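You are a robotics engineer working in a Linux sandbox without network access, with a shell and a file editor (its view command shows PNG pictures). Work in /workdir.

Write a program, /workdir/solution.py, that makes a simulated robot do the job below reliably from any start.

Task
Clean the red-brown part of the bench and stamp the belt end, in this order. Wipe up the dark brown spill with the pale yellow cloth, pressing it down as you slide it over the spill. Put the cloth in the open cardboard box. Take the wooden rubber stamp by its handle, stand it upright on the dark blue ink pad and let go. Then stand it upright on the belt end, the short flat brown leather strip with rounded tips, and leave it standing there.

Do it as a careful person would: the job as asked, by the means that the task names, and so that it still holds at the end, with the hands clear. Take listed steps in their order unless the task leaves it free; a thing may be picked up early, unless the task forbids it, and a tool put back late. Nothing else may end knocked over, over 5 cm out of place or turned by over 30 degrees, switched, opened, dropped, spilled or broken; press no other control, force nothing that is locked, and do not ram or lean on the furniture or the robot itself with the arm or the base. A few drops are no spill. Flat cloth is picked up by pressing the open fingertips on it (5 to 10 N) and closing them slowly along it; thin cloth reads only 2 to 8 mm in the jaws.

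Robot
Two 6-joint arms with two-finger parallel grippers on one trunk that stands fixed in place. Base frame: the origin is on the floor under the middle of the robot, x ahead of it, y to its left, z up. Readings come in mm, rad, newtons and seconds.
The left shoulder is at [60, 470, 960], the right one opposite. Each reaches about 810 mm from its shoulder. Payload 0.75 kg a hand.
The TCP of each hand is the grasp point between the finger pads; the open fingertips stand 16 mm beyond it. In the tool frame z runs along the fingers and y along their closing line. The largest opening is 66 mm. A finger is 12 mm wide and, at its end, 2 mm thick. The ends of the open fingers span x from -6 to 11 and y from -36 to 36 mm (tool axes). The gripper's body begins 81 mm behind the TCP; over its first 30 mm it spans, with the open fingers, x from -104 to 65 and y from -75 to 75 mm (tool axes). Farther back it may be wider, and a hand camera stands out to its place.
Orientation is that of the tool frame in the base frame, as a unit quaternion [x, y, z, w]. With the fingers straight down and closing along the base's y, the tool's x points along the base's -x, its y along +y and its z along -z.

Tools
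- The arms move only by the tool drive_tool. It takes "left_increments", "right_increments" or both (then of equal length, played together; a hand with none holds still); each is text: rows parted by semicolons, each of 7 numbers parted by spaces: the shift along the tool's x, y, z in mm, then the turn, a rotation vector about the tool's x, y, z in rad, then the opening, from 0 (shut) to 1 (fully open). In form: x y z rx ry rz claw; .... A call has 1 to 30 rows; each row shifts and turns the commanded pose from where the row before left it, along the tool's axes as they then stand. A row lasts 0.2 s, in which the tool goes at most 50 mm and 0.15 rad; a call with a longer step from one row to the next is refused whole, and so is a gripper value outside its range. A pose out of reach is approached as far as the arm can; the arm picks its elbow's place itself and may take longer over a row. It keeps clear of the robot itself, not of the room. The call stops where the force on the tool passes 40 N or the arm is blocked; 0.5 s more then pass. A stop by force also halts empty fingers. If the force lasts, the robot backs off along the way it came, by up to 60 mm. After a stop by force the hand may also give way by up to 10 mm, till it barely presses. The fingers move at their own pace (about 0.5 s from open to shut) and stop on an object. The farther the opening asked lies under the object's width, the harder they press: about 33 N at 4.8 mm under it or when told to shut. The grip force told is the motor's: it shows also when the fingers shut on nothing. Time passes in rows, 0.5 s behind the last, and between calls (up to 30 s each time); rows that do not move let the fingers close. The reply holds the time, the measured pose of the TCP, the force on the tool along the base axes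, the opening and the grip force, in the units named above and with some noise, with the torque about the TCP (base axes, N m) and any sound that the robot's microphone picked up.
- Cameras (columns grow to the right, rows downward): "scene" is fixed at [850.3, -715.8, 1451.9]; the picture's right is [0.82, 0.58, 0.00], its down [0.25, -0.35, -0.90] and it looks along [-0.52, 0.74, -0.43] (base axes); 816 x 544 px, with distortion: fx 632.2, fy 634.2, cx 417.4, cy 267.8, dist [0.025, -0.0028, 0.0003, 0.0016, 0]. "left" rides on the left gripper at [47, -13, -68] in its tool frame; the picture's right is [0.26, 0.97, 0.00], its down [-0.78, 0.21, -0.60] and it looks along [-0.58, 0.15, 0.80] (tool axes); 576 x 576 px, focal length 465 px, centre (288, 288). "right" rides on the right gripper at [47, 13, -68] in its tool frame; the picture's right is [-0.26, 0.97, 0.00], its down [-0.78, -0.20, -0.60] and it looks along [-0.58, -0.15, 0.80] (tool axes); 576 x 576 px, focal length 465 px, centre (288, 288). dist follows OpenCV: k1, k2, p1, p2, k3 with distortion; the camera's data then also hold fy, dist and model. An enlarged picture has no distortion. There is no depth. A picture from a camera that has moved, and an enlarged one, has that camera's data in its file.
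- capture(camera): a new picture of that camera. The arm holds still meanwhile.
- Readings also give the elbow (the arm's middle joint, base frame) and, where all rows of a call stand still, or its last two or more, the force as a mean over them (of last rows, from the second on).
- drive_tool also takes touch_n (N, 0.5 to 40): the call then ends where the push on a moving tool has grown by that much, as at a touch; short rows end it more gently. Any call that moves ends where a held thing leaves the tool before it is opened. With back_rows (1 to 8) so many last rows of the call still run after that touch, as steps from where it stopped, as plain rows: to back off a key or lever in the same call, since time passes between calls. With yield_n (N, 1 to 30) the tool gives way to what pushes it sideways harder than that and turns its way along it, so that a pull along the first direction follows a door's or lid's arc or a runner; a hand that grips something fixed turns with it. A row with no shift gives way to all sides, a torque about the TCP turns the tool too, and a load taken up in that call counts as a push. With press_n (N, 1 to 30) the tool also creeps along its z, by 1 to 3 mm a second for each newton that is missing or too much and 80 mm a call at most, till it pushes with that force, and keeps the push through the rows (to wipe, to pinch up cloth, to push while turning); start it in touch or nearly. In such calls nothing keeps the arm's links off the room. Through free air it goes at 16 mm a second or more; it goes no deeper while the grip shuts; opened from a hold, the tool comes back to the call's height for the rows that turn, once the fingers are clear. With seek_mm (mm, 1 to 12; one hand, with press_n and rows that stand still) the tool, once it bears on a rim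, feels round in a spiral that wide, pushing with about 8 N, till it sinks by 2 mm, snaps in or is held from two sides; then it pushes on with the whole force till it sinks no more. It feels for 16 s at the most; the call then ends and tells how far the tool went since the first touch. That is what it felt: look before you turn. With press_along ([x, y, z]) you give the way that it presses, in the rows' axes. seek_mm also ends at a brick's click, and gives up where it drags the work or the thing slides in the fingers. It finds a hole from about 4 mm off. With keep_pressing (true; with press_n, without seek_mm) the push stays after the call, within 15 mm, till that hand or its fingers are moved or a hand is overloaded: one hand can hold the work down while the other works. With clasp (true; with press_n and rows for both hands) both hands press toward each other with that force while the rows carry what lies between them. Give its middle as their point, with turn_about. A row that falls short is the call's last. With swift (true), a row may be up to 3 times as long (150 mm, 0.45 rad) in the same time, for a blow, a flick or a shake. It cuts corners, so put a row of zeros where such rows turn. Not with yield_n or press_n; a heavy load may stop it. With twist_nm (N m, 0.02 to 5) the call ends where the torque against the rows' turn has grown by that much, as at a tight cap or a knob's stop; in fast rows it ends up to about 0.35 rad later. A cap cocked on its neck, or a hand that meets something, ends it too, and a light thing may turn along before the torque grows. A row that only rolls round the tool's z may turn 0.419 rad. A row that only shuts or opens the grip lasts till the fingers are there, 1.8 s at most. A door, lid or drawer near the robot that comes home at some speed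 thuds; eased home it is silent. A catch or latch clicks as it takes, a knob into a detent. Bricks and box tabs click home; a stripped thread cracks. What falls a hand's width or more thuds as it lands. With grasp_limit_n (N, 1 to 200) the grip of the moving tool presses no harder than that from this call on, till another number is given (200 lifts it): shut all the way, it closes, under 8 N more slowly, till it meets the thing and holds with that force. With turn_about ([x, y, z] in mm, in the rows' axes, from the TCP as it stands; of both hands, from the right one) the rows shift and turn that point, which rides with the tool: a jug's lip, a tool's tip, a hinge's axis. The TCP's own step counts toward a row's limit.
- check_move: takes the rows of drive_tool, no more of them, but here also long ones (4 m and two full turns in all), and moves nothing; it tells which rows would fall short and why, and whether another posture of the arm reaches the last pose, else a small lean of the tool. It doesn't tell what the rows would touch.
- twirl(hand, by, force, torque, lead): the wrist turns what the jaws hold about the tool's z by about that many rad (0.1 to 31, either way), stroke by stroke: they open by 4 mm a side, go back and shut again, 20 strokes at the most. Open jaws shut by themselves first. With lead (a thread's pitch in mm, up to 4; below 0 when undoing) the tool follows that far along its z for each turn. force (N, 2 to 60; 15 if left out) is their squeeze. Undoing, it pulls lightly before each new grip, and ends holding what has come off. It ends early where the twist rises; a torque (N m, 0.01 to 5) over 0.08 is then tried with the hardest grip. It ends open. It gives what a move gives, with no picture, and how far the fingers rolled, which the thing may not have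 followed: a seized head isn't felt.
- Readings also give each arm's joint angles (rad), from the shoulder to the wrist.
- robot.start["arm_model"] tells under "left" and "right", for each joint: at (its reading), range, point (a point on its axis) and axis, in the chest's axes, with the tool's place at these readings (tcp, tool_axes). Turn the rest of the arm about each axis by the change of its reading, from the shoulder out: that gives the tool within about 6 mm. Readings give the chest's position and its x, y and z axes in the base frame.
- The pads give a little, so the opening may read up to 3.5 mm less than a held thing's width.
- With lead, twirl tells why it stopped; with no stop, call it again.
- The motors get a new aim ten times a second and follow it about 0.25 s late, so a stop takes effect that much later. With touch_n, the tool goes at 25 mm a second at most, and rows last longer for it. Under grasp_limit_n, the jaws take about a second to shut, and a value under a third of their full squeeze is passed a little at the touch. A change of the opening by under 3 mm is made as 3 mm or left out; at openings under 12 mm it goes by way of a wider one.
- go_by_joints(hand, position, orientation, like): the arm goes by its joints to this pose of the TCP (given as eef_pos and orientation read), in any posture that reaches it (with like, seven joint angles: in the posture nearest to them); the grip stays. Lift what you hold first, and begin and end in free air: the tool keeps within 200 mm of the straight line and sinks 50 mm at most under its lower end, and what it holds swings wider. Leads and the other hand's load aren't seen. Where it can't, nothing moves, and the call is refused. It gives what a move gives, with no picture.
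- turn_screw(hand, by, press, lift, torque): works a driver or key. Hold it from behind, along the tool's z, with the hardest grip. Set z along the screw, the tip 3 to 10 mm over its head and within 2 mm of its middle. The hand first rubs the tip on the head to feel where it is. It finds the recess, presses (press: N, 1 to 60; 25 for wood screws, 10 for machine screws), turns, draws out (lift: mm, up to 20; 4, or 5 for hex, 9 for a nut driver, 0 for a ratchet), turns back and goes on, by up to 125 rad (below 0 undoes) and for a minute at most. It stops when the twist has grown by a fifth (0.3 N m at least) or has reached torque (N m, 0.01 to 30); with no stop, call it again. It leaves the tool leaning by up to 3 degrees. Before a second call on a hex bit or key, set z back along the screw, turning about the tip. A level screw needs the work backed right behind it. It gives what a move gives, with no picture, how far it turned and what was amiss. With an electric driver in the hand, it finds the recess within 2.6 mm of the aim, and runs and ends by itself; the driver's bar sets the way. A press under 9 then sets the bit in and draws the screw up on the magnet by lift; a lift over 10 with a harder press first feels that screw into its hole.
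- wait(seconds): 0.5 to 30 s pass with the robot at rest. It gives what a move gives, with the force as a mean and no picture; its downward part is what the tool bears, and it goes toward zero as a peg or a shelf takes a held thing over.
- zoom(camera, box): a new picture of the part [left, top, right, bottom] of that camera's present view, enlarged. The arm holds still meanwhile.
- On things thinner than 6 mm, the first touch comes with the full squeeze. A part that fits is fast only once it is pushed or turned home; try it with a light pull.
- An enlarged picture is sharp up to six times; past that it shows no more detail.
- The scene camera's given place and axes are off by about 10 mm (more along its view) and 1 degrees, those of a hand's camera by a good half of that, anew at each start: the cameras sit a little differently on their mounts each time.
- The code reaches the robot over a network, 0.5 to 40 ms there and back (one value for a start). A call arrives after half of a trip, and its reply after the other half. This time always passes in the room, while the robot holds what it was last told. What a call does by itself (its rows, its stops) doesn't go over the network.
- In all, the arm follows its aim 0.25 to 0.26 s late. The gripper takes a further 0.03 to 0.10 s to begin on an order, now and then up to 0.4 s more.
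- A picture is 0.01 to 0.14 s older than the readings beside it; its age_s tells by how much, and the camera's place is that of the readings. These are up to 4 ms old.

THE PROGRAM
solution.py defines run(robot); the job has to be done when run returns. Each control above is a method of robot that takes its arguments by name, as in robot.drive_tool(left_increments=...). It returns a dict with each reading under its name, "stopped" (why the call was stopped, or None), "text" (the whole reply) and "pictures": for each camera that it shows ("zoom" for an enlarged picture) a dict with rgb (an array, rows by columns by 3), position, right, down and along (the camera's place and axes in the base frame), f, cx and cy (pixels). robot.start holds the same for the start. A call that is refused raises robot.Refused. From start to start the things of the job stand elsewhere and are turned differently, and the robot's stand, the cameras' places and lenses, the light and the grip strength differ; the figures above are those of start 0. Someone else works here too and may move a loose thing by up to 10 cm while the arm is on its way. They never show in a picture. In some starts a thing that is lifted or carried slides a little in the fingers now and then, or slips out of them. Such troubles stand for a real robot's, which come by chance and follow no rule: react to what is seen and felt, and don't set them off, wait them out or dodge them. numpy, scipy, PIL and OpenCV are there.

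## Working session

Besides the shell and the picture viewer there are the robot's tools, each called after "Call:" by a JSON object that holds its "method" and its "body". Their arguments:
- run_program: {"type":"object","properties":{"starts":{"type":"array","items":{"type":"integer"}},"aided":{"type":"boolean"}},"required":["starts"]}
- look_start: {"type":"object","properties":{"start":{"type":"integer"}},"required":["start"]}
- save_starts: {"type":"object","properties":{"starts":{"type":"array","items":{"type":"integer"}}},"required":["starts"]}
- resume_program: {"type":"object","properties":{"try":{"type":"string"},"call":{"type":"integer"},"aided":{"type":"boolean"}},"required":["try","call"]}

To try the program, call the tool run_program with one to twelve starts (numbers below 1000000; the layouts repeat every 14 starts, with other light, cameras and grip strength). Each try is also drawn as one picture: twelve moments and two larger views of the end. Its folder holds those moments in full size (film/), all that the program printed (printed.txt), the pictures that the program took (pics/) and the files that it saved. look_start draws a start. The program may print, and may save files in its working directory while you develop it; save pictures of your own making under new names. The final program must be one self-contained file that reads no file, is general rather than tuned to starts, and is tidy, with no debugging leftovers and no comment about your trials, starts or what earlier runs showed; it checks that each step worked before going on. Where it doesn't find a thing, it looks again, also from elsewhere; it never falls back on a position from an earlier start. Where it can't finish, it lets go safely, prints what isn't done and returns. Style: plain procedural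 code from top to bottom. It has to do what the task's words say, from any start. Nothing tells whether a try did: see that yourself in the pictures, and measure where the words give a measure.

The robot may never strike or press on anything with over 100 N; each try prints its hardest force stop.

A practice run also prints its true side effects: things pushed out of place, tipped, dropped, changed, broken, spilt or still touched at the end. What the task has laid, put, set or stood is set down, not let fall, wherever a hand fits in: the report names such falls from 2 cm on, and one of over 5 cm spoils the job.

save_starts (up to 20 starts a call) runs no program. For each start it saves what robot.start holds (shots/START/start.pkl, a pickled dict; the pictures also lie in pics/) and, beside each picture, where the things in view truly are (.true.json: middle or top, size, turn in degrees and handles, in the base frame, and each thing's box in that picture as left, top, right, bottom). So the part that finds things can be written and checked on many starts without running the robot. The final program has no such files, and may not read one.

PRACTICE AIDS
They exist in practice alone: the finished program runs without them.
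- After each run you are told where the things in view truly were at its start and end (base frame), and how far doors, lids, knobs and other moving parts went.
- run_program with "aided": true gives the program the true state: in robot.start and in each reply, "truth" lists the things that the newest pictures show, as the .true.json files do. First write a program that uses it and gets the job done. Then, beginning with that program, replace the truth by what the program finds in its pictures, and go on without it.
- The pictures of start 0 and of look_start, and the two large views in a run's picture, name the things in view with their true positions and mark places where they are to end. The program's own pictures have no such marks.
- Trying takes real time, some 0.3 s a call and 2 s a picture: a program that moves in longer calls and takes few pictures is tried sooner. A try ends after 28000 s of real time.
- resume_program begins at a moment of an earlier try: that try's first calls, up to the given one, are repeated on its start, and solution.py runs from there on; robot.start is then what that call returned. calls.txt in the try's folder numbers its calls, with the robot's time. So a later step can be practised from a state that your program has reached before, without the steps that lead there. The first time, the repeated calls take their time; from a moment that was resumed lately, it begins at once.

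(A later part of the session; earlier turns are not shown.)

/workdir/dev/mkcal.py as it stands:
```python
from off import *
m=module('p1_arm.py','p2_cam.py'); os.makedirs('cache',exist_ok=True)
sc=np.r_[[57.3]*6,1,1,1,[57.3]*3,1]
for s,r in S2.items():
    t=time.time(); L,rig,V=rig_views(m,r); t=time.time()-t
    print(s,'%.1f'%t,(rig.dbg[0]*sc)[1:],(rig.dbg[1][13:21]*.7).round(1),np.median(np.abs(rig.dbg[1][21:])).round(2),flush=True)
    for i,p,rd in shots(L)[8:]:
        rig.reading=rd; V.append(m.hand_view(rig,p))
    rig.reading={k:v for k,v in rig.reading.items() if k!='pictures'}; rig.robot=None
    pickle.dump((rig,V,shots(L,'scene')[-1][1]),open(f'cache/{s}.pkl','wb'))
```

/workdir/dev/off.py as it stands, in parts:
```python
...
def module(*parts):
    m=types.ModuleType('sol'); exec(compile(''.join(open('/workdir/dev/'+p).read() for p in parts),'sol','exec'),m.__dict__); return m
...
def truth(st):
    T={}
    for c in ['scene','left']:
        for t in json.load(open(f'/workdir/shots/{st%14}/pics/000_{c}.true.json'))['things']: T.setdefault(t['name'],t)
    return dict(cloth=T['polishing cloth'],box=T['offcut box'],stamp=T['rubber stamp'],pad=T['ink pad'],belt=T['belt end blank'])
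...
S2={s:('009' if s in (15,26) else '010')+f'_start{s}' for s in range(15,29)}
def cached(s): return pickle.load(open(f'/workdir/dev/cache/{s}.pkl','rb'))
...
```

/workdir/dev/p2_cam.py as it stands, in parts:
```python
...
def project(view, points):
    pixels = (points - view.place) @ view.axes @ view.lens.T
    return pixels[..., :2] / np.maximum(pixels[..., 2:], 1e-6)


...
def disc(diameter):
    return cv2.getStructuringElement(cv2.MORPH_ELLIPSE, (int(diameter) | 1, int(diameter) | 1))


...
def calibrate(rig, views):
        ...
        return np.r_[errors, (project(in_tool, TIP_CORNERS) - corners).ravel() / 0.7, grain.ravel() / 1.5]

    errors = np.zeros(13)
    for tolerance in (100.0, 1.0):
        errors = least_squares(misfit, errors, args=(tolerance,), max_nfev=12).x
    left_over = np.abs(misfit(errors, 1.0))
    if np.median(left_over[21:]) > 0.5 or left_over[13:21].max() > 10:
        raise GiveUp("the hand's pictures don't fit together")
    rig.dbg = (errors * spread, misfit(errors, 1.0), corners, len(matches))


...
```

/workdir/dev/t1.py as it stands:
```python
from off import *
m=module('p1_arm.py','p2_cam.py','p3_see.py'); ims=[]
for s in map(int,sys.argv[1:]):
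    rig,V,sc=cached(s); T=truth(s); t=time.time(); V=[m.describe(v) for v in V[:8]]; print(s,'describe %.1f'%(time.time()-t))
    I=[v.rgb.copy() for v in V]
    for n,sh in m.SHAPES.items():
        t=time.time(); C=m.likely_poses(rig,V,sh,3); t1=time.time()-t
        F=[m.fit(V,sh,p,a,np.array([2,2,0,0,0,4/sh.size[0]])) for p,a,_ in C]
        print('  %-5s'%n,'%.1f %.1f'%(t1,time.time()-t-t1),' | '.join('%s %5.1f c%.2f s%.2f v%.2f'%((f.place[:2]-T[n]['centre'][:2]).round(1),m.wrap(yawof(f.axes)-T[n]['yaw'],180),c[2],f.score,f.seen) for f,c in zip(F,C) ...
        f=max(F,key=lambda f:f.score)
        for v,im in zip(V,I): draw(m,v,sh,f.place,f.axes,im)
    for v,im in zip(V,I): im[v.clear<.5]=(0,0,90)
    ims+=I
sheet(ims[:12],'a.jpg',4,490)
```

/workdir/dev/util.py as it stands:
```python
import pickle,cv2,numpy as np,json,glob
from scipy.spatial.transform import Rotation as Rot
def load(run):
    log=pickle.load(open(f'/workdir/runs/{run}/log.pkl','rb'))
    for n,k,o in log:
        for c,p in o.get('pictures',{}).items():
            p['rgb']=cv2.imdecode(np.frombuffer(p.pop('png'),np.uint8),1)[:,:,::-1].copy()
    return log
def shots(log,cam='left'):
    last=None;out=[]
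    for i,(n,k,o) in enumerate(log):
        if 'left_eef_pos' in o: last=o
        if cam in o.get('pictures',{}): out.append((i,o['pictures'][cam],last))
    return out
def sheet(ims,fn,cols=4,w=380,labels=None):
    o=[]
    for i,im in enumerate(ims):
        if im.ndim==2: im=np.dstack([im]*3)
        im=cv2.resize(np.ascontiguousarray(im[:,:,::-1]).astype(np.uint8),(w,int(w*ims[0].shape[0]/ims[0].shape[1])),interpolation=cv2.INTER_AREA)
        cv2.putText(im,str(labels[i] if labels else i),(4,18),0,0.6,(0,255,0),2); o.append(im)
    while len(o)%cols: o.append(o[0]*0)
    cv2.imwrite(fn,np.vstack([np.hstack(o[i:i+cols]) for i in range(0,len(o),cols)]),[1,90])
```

View /workdir/dev/a.jpg

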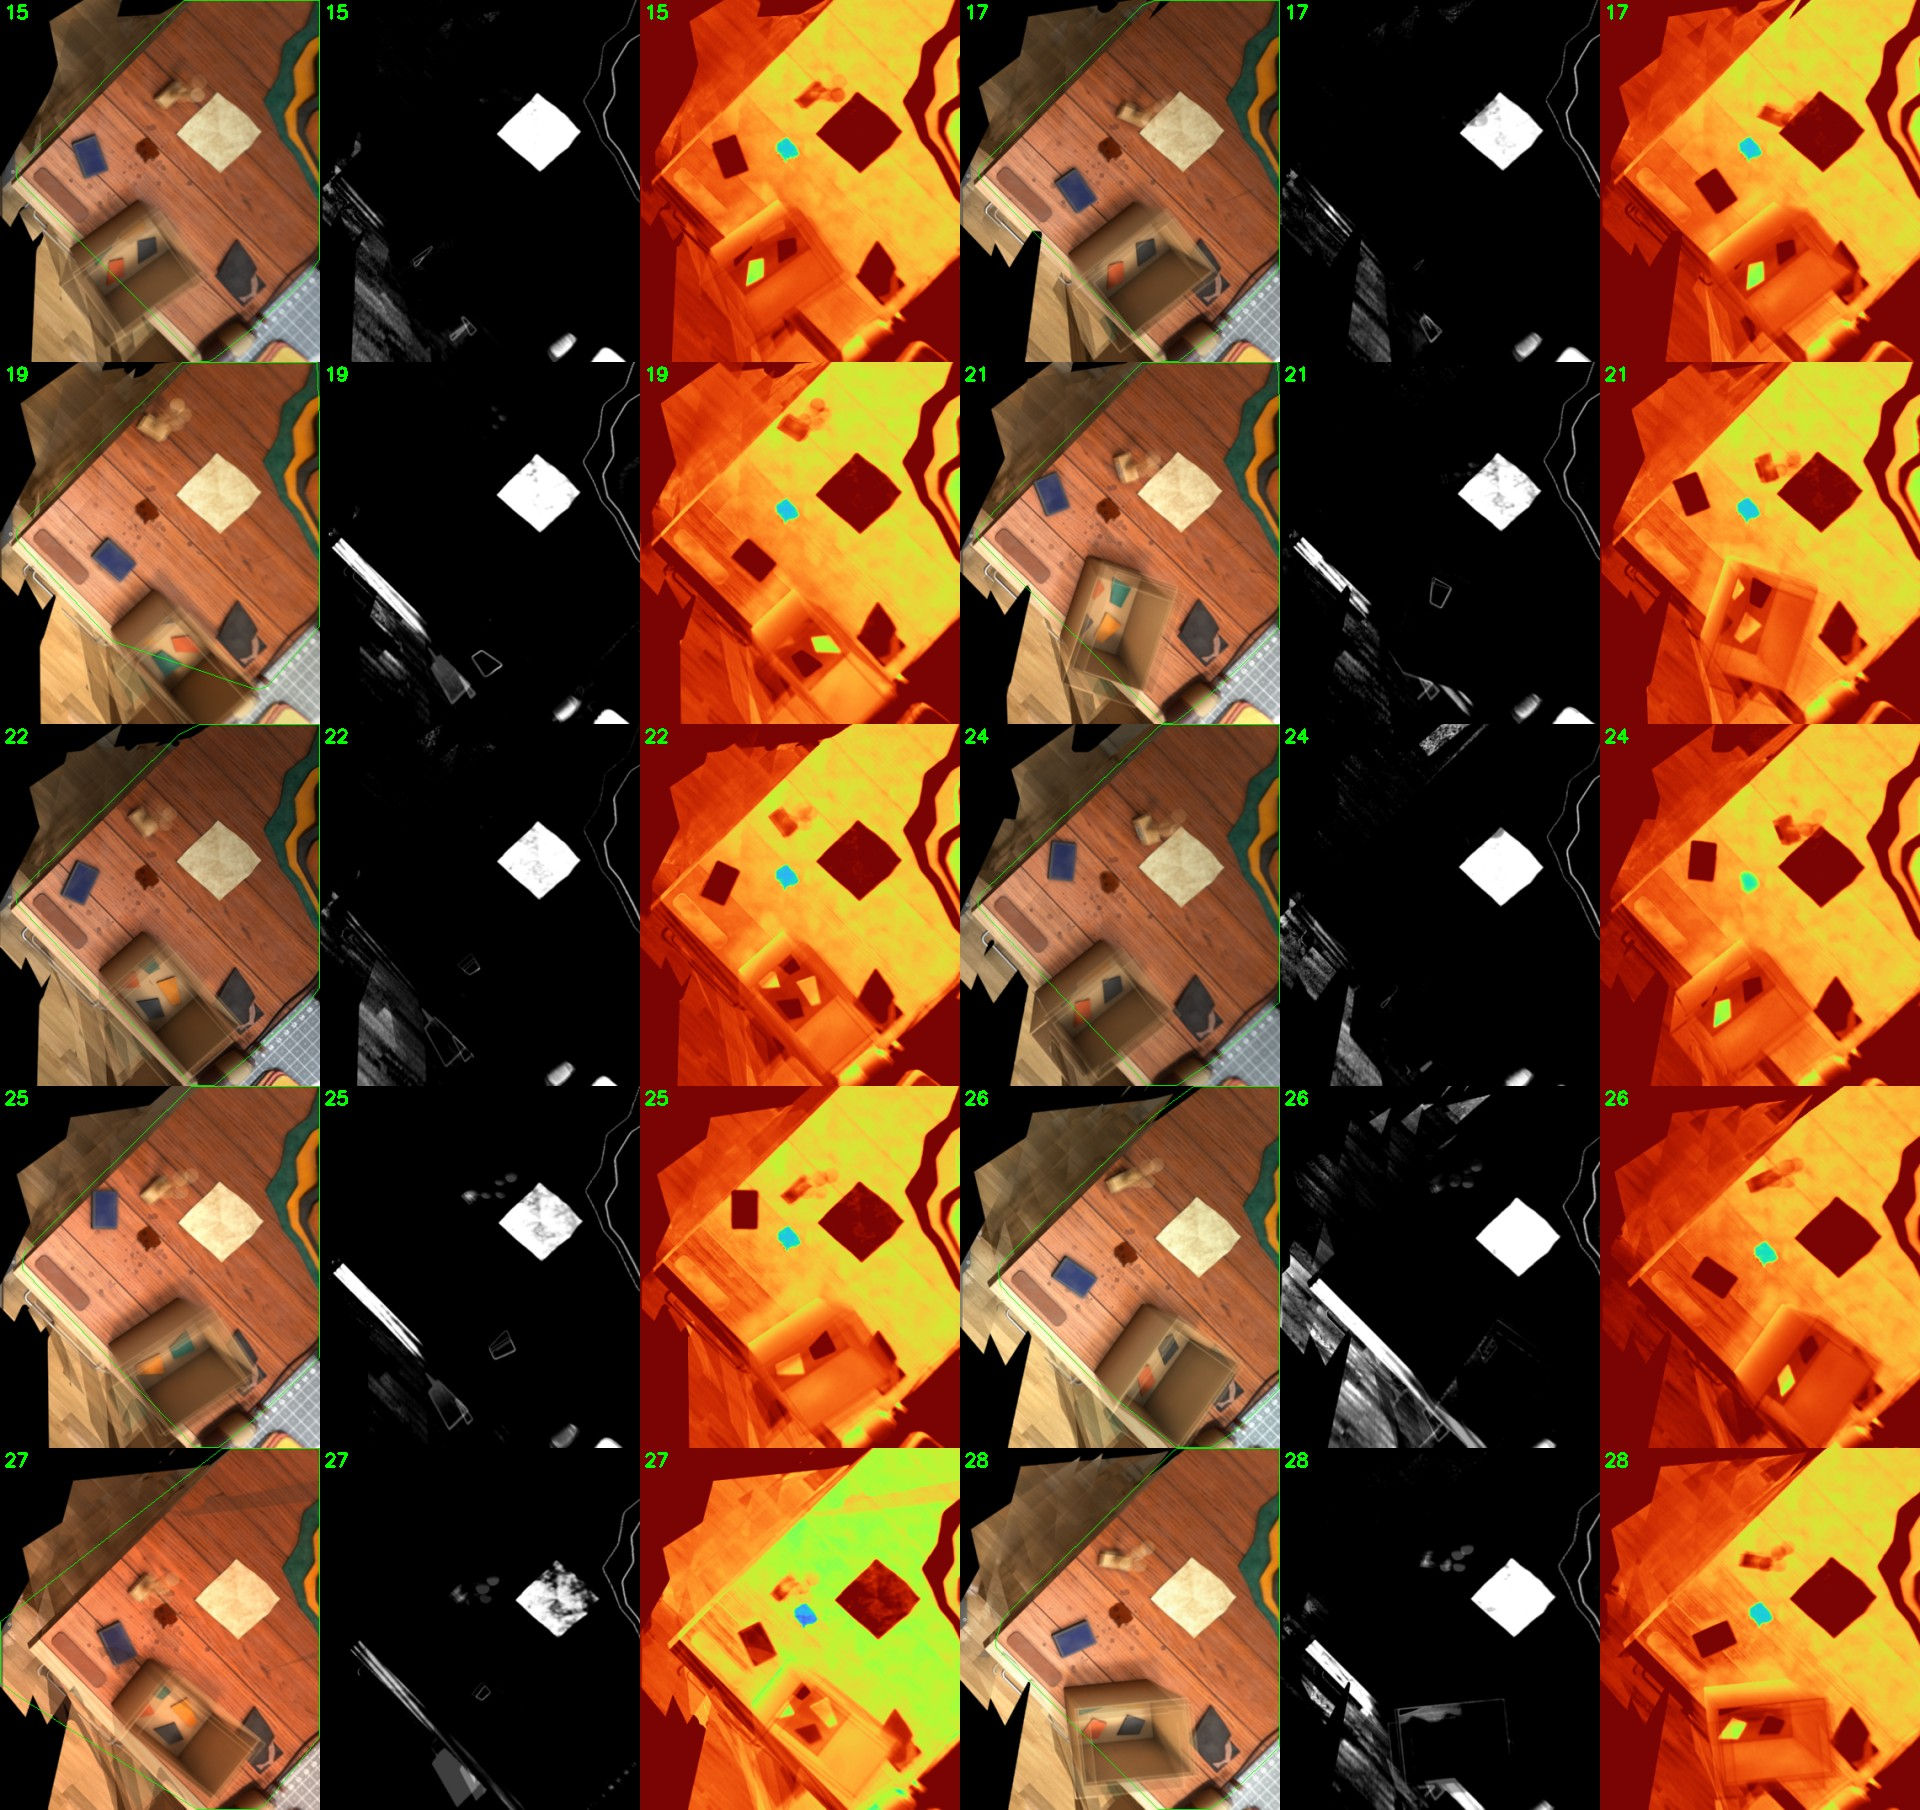

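```bash
cd /workdir/dev; python - <<'E'
s=open('p2_cam.py').read()
s=s.replace("""    rig.dbg = (""","""    rig.wood = np.median([a.rgb[row, column] for a, _, in_a, _ in matches for column, row in in_a.astype(int)], axis=0)
    rig.dbg = (""")
open('p2_cam.py','w').write(s)
E
python mkcal.py >/dev/null
cat > t4.py <<'E'
from off import *
m=module('p1_arm.py','p2_cam.py','p3_see.py')
for s in S2:
    rig,V,sc=cached(s); T=truth(s); out=[]
    g=np.array([1,.53,.36])*rig.wood[0]/rig.wood
    def col(P):
        C=[]
        for v in V:
            if ((P-v.place)@v.axes[:,2]).min()<50: continue
            p=m.project(v,P); ok=(p>0).all(1)&(p<575).all(1); p=p[ok].astype(int); p=p[cv2.dilate(rig.fingers,m.disc(21))[p[:,1],p[:,0]]==0]
            C.append(cv2.blur(v.rgb,(3,3))[p[:,1],p[:,0]])
        C=np.vstack(C)*g; R,G,B=C.T; h=np.degrees(np.arctan2(1.732*(G-B),2*R-G-B))
        return '%s g%s'%(np.percentile(h,[5,50,95]).round().astype(int),np.percentile(G/R,[5,50,95]).round(2))
    rs=np.random.RandomState(0); u=rs.uniform(-1,1,(200,3))*[1,1,0]
    c=np.array(T['cloth']['centre']); st=np.array(T['stamp']['centre']); b=np.array(T['box']['centre'])
    print(s,rig.wood,'wood',col(c+[-30,-130,0]+u*20),'cloth',col(c+u*35),'stamp',col(st+[0,0,30]+u*2),'box',col(b+[0,0,35]+u*50),'spill',col(c+[-168,-39,0]+u*8))
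E
python t4.py
```

```text
15 [170. 100.  66.] wood [13 15 16] g[0.48 0.51 0.54] cloth [29 30 32] g[0.79 0.82 0.85] stamp [22 24 25] g[0.69 0.72 0.75] box [12 22 24] g[0.41 0.62 0.73] spill [12 14 15] g[0.27 0.29 0.32]
16 [183. 106.  68.] wood [14 16 17] g[0.5  0.53 0.57] cloth [31 33 36] g[0.84 0.88 0.93] stamp [24 26 34] g[0.71 0.74 0.89] box [21 24 27] g[0.58 0.67 0.78] spill [12 14 15] g[0.29 0.3  0.32]
17 [166.  95.  60.] wood [12 15 16] g[0.48 0.52 0.56] cloth [28 29 31] g[0.81 0.83 0.86] stamp [22 25 27] g[0.73 0.78 0.83] box [12 22 24] g[0.43 0.62 0.73] spill [12 14 16] g[0.26 0.29 0.35]
18 [160.  93.  58.] wood [13 15 17] g[0.49 0.51 0.56] cloth [29 31 32] g[0.81 0.85 0.89] stamp [21 23 25] g[0.56 0.59 0.7 ] box [11 22 25] g[0.43 0.63 0.83] spill [12 14 15] g[0.26 0.28 0.31]
19 [192. 111.  70.] wood [14 15 17] g[0.47 0.51 0.54] cloth [29 30 31] g[0.79 0.83 0.86] stamp [24 25 27] g[0.67 0.7  0.76] box [ 20  23 148] g[0.51 0.55 1.3 ] spill [13 14 15] g[0.27 0.29 0.31]
20 [186. 106.  70.] wood [13 15 16] g[0.48 0.5  0.54] cloth [30 31 33] g[0.8  0.82 0.85] stamp [25 26 27] g[0.67 0.69 0.72] box [ 5 23 25] g[0.53 0.6  0.89] spill [13 14 15] g[0.27 0.28 0.31]
21 [192. 108.  69.] wood [14 16 17] g[0.49 0.52 0.55] cloth [30 31 34] g[0.81 0.84 0.87] stamp [24 27 29] g[0.7  0.75 0.81] box [22 24 26] g[0.56 0.64 0.74] spill [13 15 16] g[0.28 0.3  0.36]
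22 [153.  86.  56.] wood [13 15 16] g[0.48 0.51 0.54] cloth [31 32 34] g[0.81 0.84 0.87] stamp [26 27 27] g[0.68 0.7  0.73] box [-8 24 26] g[0.56 0.62 0.91] spill [11 13 15] g[0.26 0.28 0.31]
23 [171.  99.  66.] wood [14 16 17] g[0.49 0.52 0.56] cloth [31 32 35] g[0.81 0.84 0.87] stamp [25 26 28] g[0.69 0.75 0.81] box [22 24 26] g[0.55 0.63 0.74] spill [13 14 15] g[0.27 0.29 0.32]
24 [160.  93.  60.] wood [14 15 16] g[0.48 0.49 0.52] cloth [29 31 33] g[0.8  0.83 0.86] stamp [14 16 17] g[0.48 0.5  0.51] box [11 23 25] g[0.42 0.62 0.83] spill [14 16 17] g[0.3  0.35 0.45]
25 [185. 101.  63.] wood [12 15 16] g[0.49 0.52 0.56] cloth [30 33 45] g[0.82 0.86 0.94] stamp [24 26 32] g[0.71 0.73 0.81] box [ 22  23 159] g[0.59 0.63 1.46] spill [13 14 16] g[0.29 0.3  0.34]
26 [199. 123.  81.] wood [14 15 16] g[0.48 0.5  0.55] cloth [29 30 31] g[0.79 0.82 0.85] stamp [24 25 26] g[0.59 0.65 0.68] box [13 22 24] g[0.42 0.61 0.71] spill [12 13 14] g[0.28 0.29 0.31]
27 [204.5 100.   58. ] wood [13 15 16] g[0.49 0.51 0.56] cloth [30 43 63] g[0.83 0.92 1.01] stamp [24 28 40] g[0.67 0.74 0.89] box [-18  23  27] g[0.57 0.62 0.88] spill [12 13 14] g[0.26 0.29 0.3 ]
28 [210. 123.  79.] wood [14 16 17] g[0.48 0.5  0.55] cloth [30 31 35] g[0.81 0.85 0.89] stamp [25 27 36] g[0.68 0.74 0.89] box [ 5 22 25] g[0.58 0.61 0.85] spill [10 14 15] g[0.29 0.3  0.36]
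```

```bash
cd /workdir/dev
python - <<'E'
from off import *
rig,V,sc=cached(15); print(rig.limits, rig.home, rig.points, rig.axes)
L=load('004_start14')
for i,(n,k,o) in enumerate(L):
    if n=='drive_tool': print(i,{a:b for a,b in k.items() if a!='left_increments'},k['left_increments'].count(';')+1,o['time'],o['left_eef_pos'],o['left_wrist_force'],o['left_width'],o['left_finger_force'],o['stopped'])
print(L[20][2].get('text'))
Z=shots(L,'zoom'); print(Z[0][1]['rgb'].shape,{k:v for k,v in Z[0][1].items() if k!='rgb'}, L[Z[0][0]][1])
E
cat exp2.py
```

```text
[[-3.05  3.05]
 [-1.82  1.22]
 [ 0.03  3.11]
 [-3.05  3.05]
 [-1.83  2.2 ]
 [-3.05  3.05]] [ 0.39 -0.09  1.39 -0.    1.84  0.39] [[  60.   469.9  912.1]
 [  60.   469.9  960.1]
 [  90.8  457.1 1264.1]
 [ 269.1  382.9 1316.2]
 [ 358.2  345.8 1342.2]
 [ 357.3  346.3 1237.5]] [[ 0.    0.   -1.  ]
 [ 0.38  0.92  0.  ]
 [ 0.38  0.92  0.  ]
 [-0.89  0.37 -0.26]
 [ 0.38  0.92  0.  ]
 [ 0.01 -0.    1.  ]]
1 {} 13 3.2 [643.7, 256.4, 1029.9] [-20.2, 7.0, -4.2] 66.1 0.1 None
2 {} 4 4.6 [710.0, 233.4, 939.3] [-29.5, 9.5, -4.0] 66.1 0.0 None
3 {} 1 5.3 [703.6, 236.8, 909.4] [34.2, -12.1, -0.4] 66.1 0.1 None
4 {} 1 6.0 [704.6, 237.0, 938.5] [25.4, -8.3, 0.5] 66.1 0.2 None
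5 {} 3 7.1 [704.0, 235.8, 919.9] [32.1, -11.2, 0.5] 66.1 0.1 None
7 {'touch_n': 5} 20 9.4 [704.5, 235.9, 910.0] [0.5, 0.3, 1.1] 66.1 0.1 stopped in row 9 (left hand): the force on the tool changed by as much as was asked; the commanded pose now lies on the row's line, as far along as the tool got
8 {'press_n': 7, 'press_along': [np.float64(0.596006224273868), np.float64(0.0008800387217037797), np.float64(0.8029793310905681)]} 5 10.9 [708.4, 233.9, 908.3] [21.3, -7.6, 9.7] 65.9 0.1 None
11 {'press_n': 7, 'press_along': [np.float64(0.596006224273868), np.float64(0.0008800387217037797), np.float64(0.8029793310905681)]} 18 20.1 [709.8, 229.4, 908.1] [6.6, -2.9, 10.6] 2.7 6.6 None
14 {} 7 22.0 [679.4, 240.7, 926.8] [24.8, -8.9, -2.2] 2.3 5.2 None
16 {} 13 25.2 [652.2, 250.7, 1043.2] [2.2, -0.4, -8.4] 2.3 4.7 None
19 {} 4 26.5 [593.1, 173.8, 1049.1] [-21.9, 12.1, -9.5] 2.3 5.3 None
20 {} 1 27.2 [594.8, 168.7, 1022.5] [-23.0, 12.6, -8.4] 2.3 5.6 None
22 {} 10 29.8 [593.5, 169.8, 926.8] [-20.8, 10.9, -3.4] 2.3 4.6 None
24 {'touch_n': 5} 23 31.1 [593.6, 169.6, 925.1] [-18.3, 9.8, -5.9] 2.3 4.5 stopped in row 4 (left hand): the force on the tool changed by as much as was asked; the commanded pose now lies on the row's line, as far along as the tool got
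25 {'press_n': 8, 'press_along': [np.float64(0.28039974848274923), np.float64(0.00047584344750575824), np.float64(0.9598831984277174)]} 5 32.6 [595.4, 169.4, 918.7] [5.8, -2.7, 5.2] 2.3 5.1 None
27 {'press_n': 8, 'press_along': [np.float64(0.28039974848274923), np.float64(0.00047584344750575824), np.float64(0.9598831984277174)]} 13 35.7 [536.4, 202.1, 907.1] [17.7, -10.4, 12.7] 2.3 5.0 None
29 {} 10 38.2 [533.7, 203.3, 1033.0] [-7.4, 2.6, -8.0] 2.3 4.8 None
32 {} 9 40.6 [517.5, -29.1, 1105.8] [-17.7, 19.6, -8.3] 2.3 4.6 None
33 {} 1 41.3 [522.6, -35.0, 1092.3] [-18.5, 19.1, -6.5] 2.3 5.1 None
36 {} 12 44.3 [524.2, -35.9, 974.0] [-19.2, 20.9, -4.9] 2.3 4.8 None
39 {} 6 47.0 [524.5, -36.6, 973.6] [-20.7, 21.9, -6.4] 52.6 0.1 None
41 {} 6 48.8 [444.8, 52.6, 1054.6] [14.0, -13.1, 2.0] 52.6 0.0 None
43 {} 8 51.0 [382.3, 236.9, 1185.5] [-16.2, 9.3, -16.2] 52.6 0.0 None
time: 27.2
left_eef_pos: [594.8, 168.7, 1022.5]
left_orientation: [0.246, 0.942, -0.059, 0.221]
left_wrist_force: [-23.0, 12.6, -8.4]
left_wrist_torque: [-0.08, -0.29, 0.05]
left_width: 2.3
left_finger_force: 5.6
left_joint angles: [0.513, 0.642, 0.0, 0.806, 0.002, 1.232, 0.0]
left_elbow: [258.2, 358.9, 1164.9]
right_eef_pos: [300.4, -470.8, 1159.0]
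right_orientation: [0.001, 1.0, -0.001, -0.004]
right_wrist_force: [0.2, 0.3, -0.2]
right_wrist_torque: [-0.04, -0.06, 0.01]
right_width: 66.1
right_finger_force: 0.0
right_joint angles: [-0.002, -0.335, 0.0, 1.581, -0.002, 1.902, -0.003]
right_elbow: [17.0, -470.1, 1262.9]
left joints allow a turn about the tool's z of: [2.967, -2.967]
chest position: [0.0, 0.0, 959.9]
chest axes: [[1.0, 0.0, 0.0], [0.0, 1.0, 0.0], [0.0, 0.0, 1.0]]
(542, 816, 3) {'position': array([1251.9,  128.1, 1395.7]), 'right': array([-0.16,  0.99,  0.  ]), 'down': array([ 0.45,  0.07, -0.89]), 'along': array([-0.88, -0.14, -0.46]), 'f': 1445.9, 'cx': 16.2, 'cy': -76.1, 'age_s': 0.103} {'camera': 'scene', 'box': [412, 302, 774, 544]}
def run(robot):
    S.robot=robot; S.r=robot.start; S.claw=1
    c=np.array(truth(robot.start,'polishing cloth')['centre']); box=np.array(truth(robot.start,'offcut box')['centre'])
    spill=c+V(-168,-39,0)
    u=(c-SH)*[1,1,0]; r=np.linalg.norm(u); u/=r
    g=c-u*max(0,r-695)
    tilt=need(g+V(0,0,30)); R=orient(g,tilt); print('tilt',tilt)
    tcp=g-16*R[:,2]
    hi=tcp-u*60+V(0,0,130)
    goto(hi,R,tol=8)
    goto(tcp+V(0,0,40),R,tol=4); goto(tcp+V(0,0,20),R,tol=4,step=8)
    robot.capture(camera='left')
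    p,Q=pose()
    drive(rows(p,Q,p-V(0,0,40),Q,1,2),'touch',touch_n=5)
    dn=list(pose()[1].T@V(0,0,-1))
    drive([[0]*6+[1]]*5,'press',press_n=7,press_along=dn)
    spy(g); robot.capture(camera='left')
    drive([[0]*6+[x] for x in np.linspace(0.95,0,15)]+[[0]*6+[0]]*3,'pinch',press_n=7,press_along=dn)
    spy(g); robot.capture(camera='left')
    p,Q=pose(); goto(p-u*30+V(0,0,60),Q,n=1,step=10); spy(pose()[0])
    goto(p-u*60+V(0,0,140),Q,n=1,step=10); spy(pose()[0]-V(0,0,50)); robot.capture(camera='left')
    u=(spill-SH)*[1,1,0]; u/=np.linalg.norm(u); w=V(-u[1],u[0],0)
    tilt=need(spill+u*45+V(0,0,25)); R=orient(spill,tilt); print('tilt',tilt)
    a=spill+u*35-16*R[:,2]
    goto(a+V(0,0,120)+u*0,orient(spill,tilt+10),tol=8); spy(pose()[0]-V(0,0,50))
    goto(a+V(0,0,25),R,tol=4,step=10); spy(spill)
    p,Q=pose()
    drive(rows(p,Q,p-V(0,0,45),Q,0,2),'touch',touch_n=5)
    dn=list(pose()[1].T@V(0,0,-1))
    drive([[0]*6+[0]]*5,'press',press_n=8,press_along=dn); spy(spill)
    p,Q=pose()
    drive(rows(p,Q,p-u*75,Q,0,6),'wipe',press_n=8,press_along=dn); spy(spill)
    p,Q=pose(); goto(p+V(0,0,150),Q,n=1,step=15); spy(spill); robot.capture(camera='left')
    u=(box-SH)*[1,1,0]; r=np.linalg.norm(u); u/=r
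    b=box-u*10; b[2]=960
    tilt=need(b); R=orient(b,tilt); print('tilt',tilt)
    b=b-16*R[:,2]
    goto(b+V(0,0,120),orient(b,need(b+V(0,0,120))),tol=8); spy(b); robot.capture(camera='left')
    goto(b,R,tol=4,step=10); spy(b-V(0,0,30)); robot.capture(camera='left')
    drive([[0]*6+[x] for x in np.linspace(0.1,0.8,6)],'open'); spy(b-V(0,0,30))
    goto(b+V(0,0,100)-u*120,R,n=1); spy(b-V(0,0,30))
    t=V(390,230,1170); goto(t,orient(t),n=1); robot.capture(camera='left'); spy(spill,60)
    spy(truth(robot.start,'rubber stamp')['centre'],60)
```

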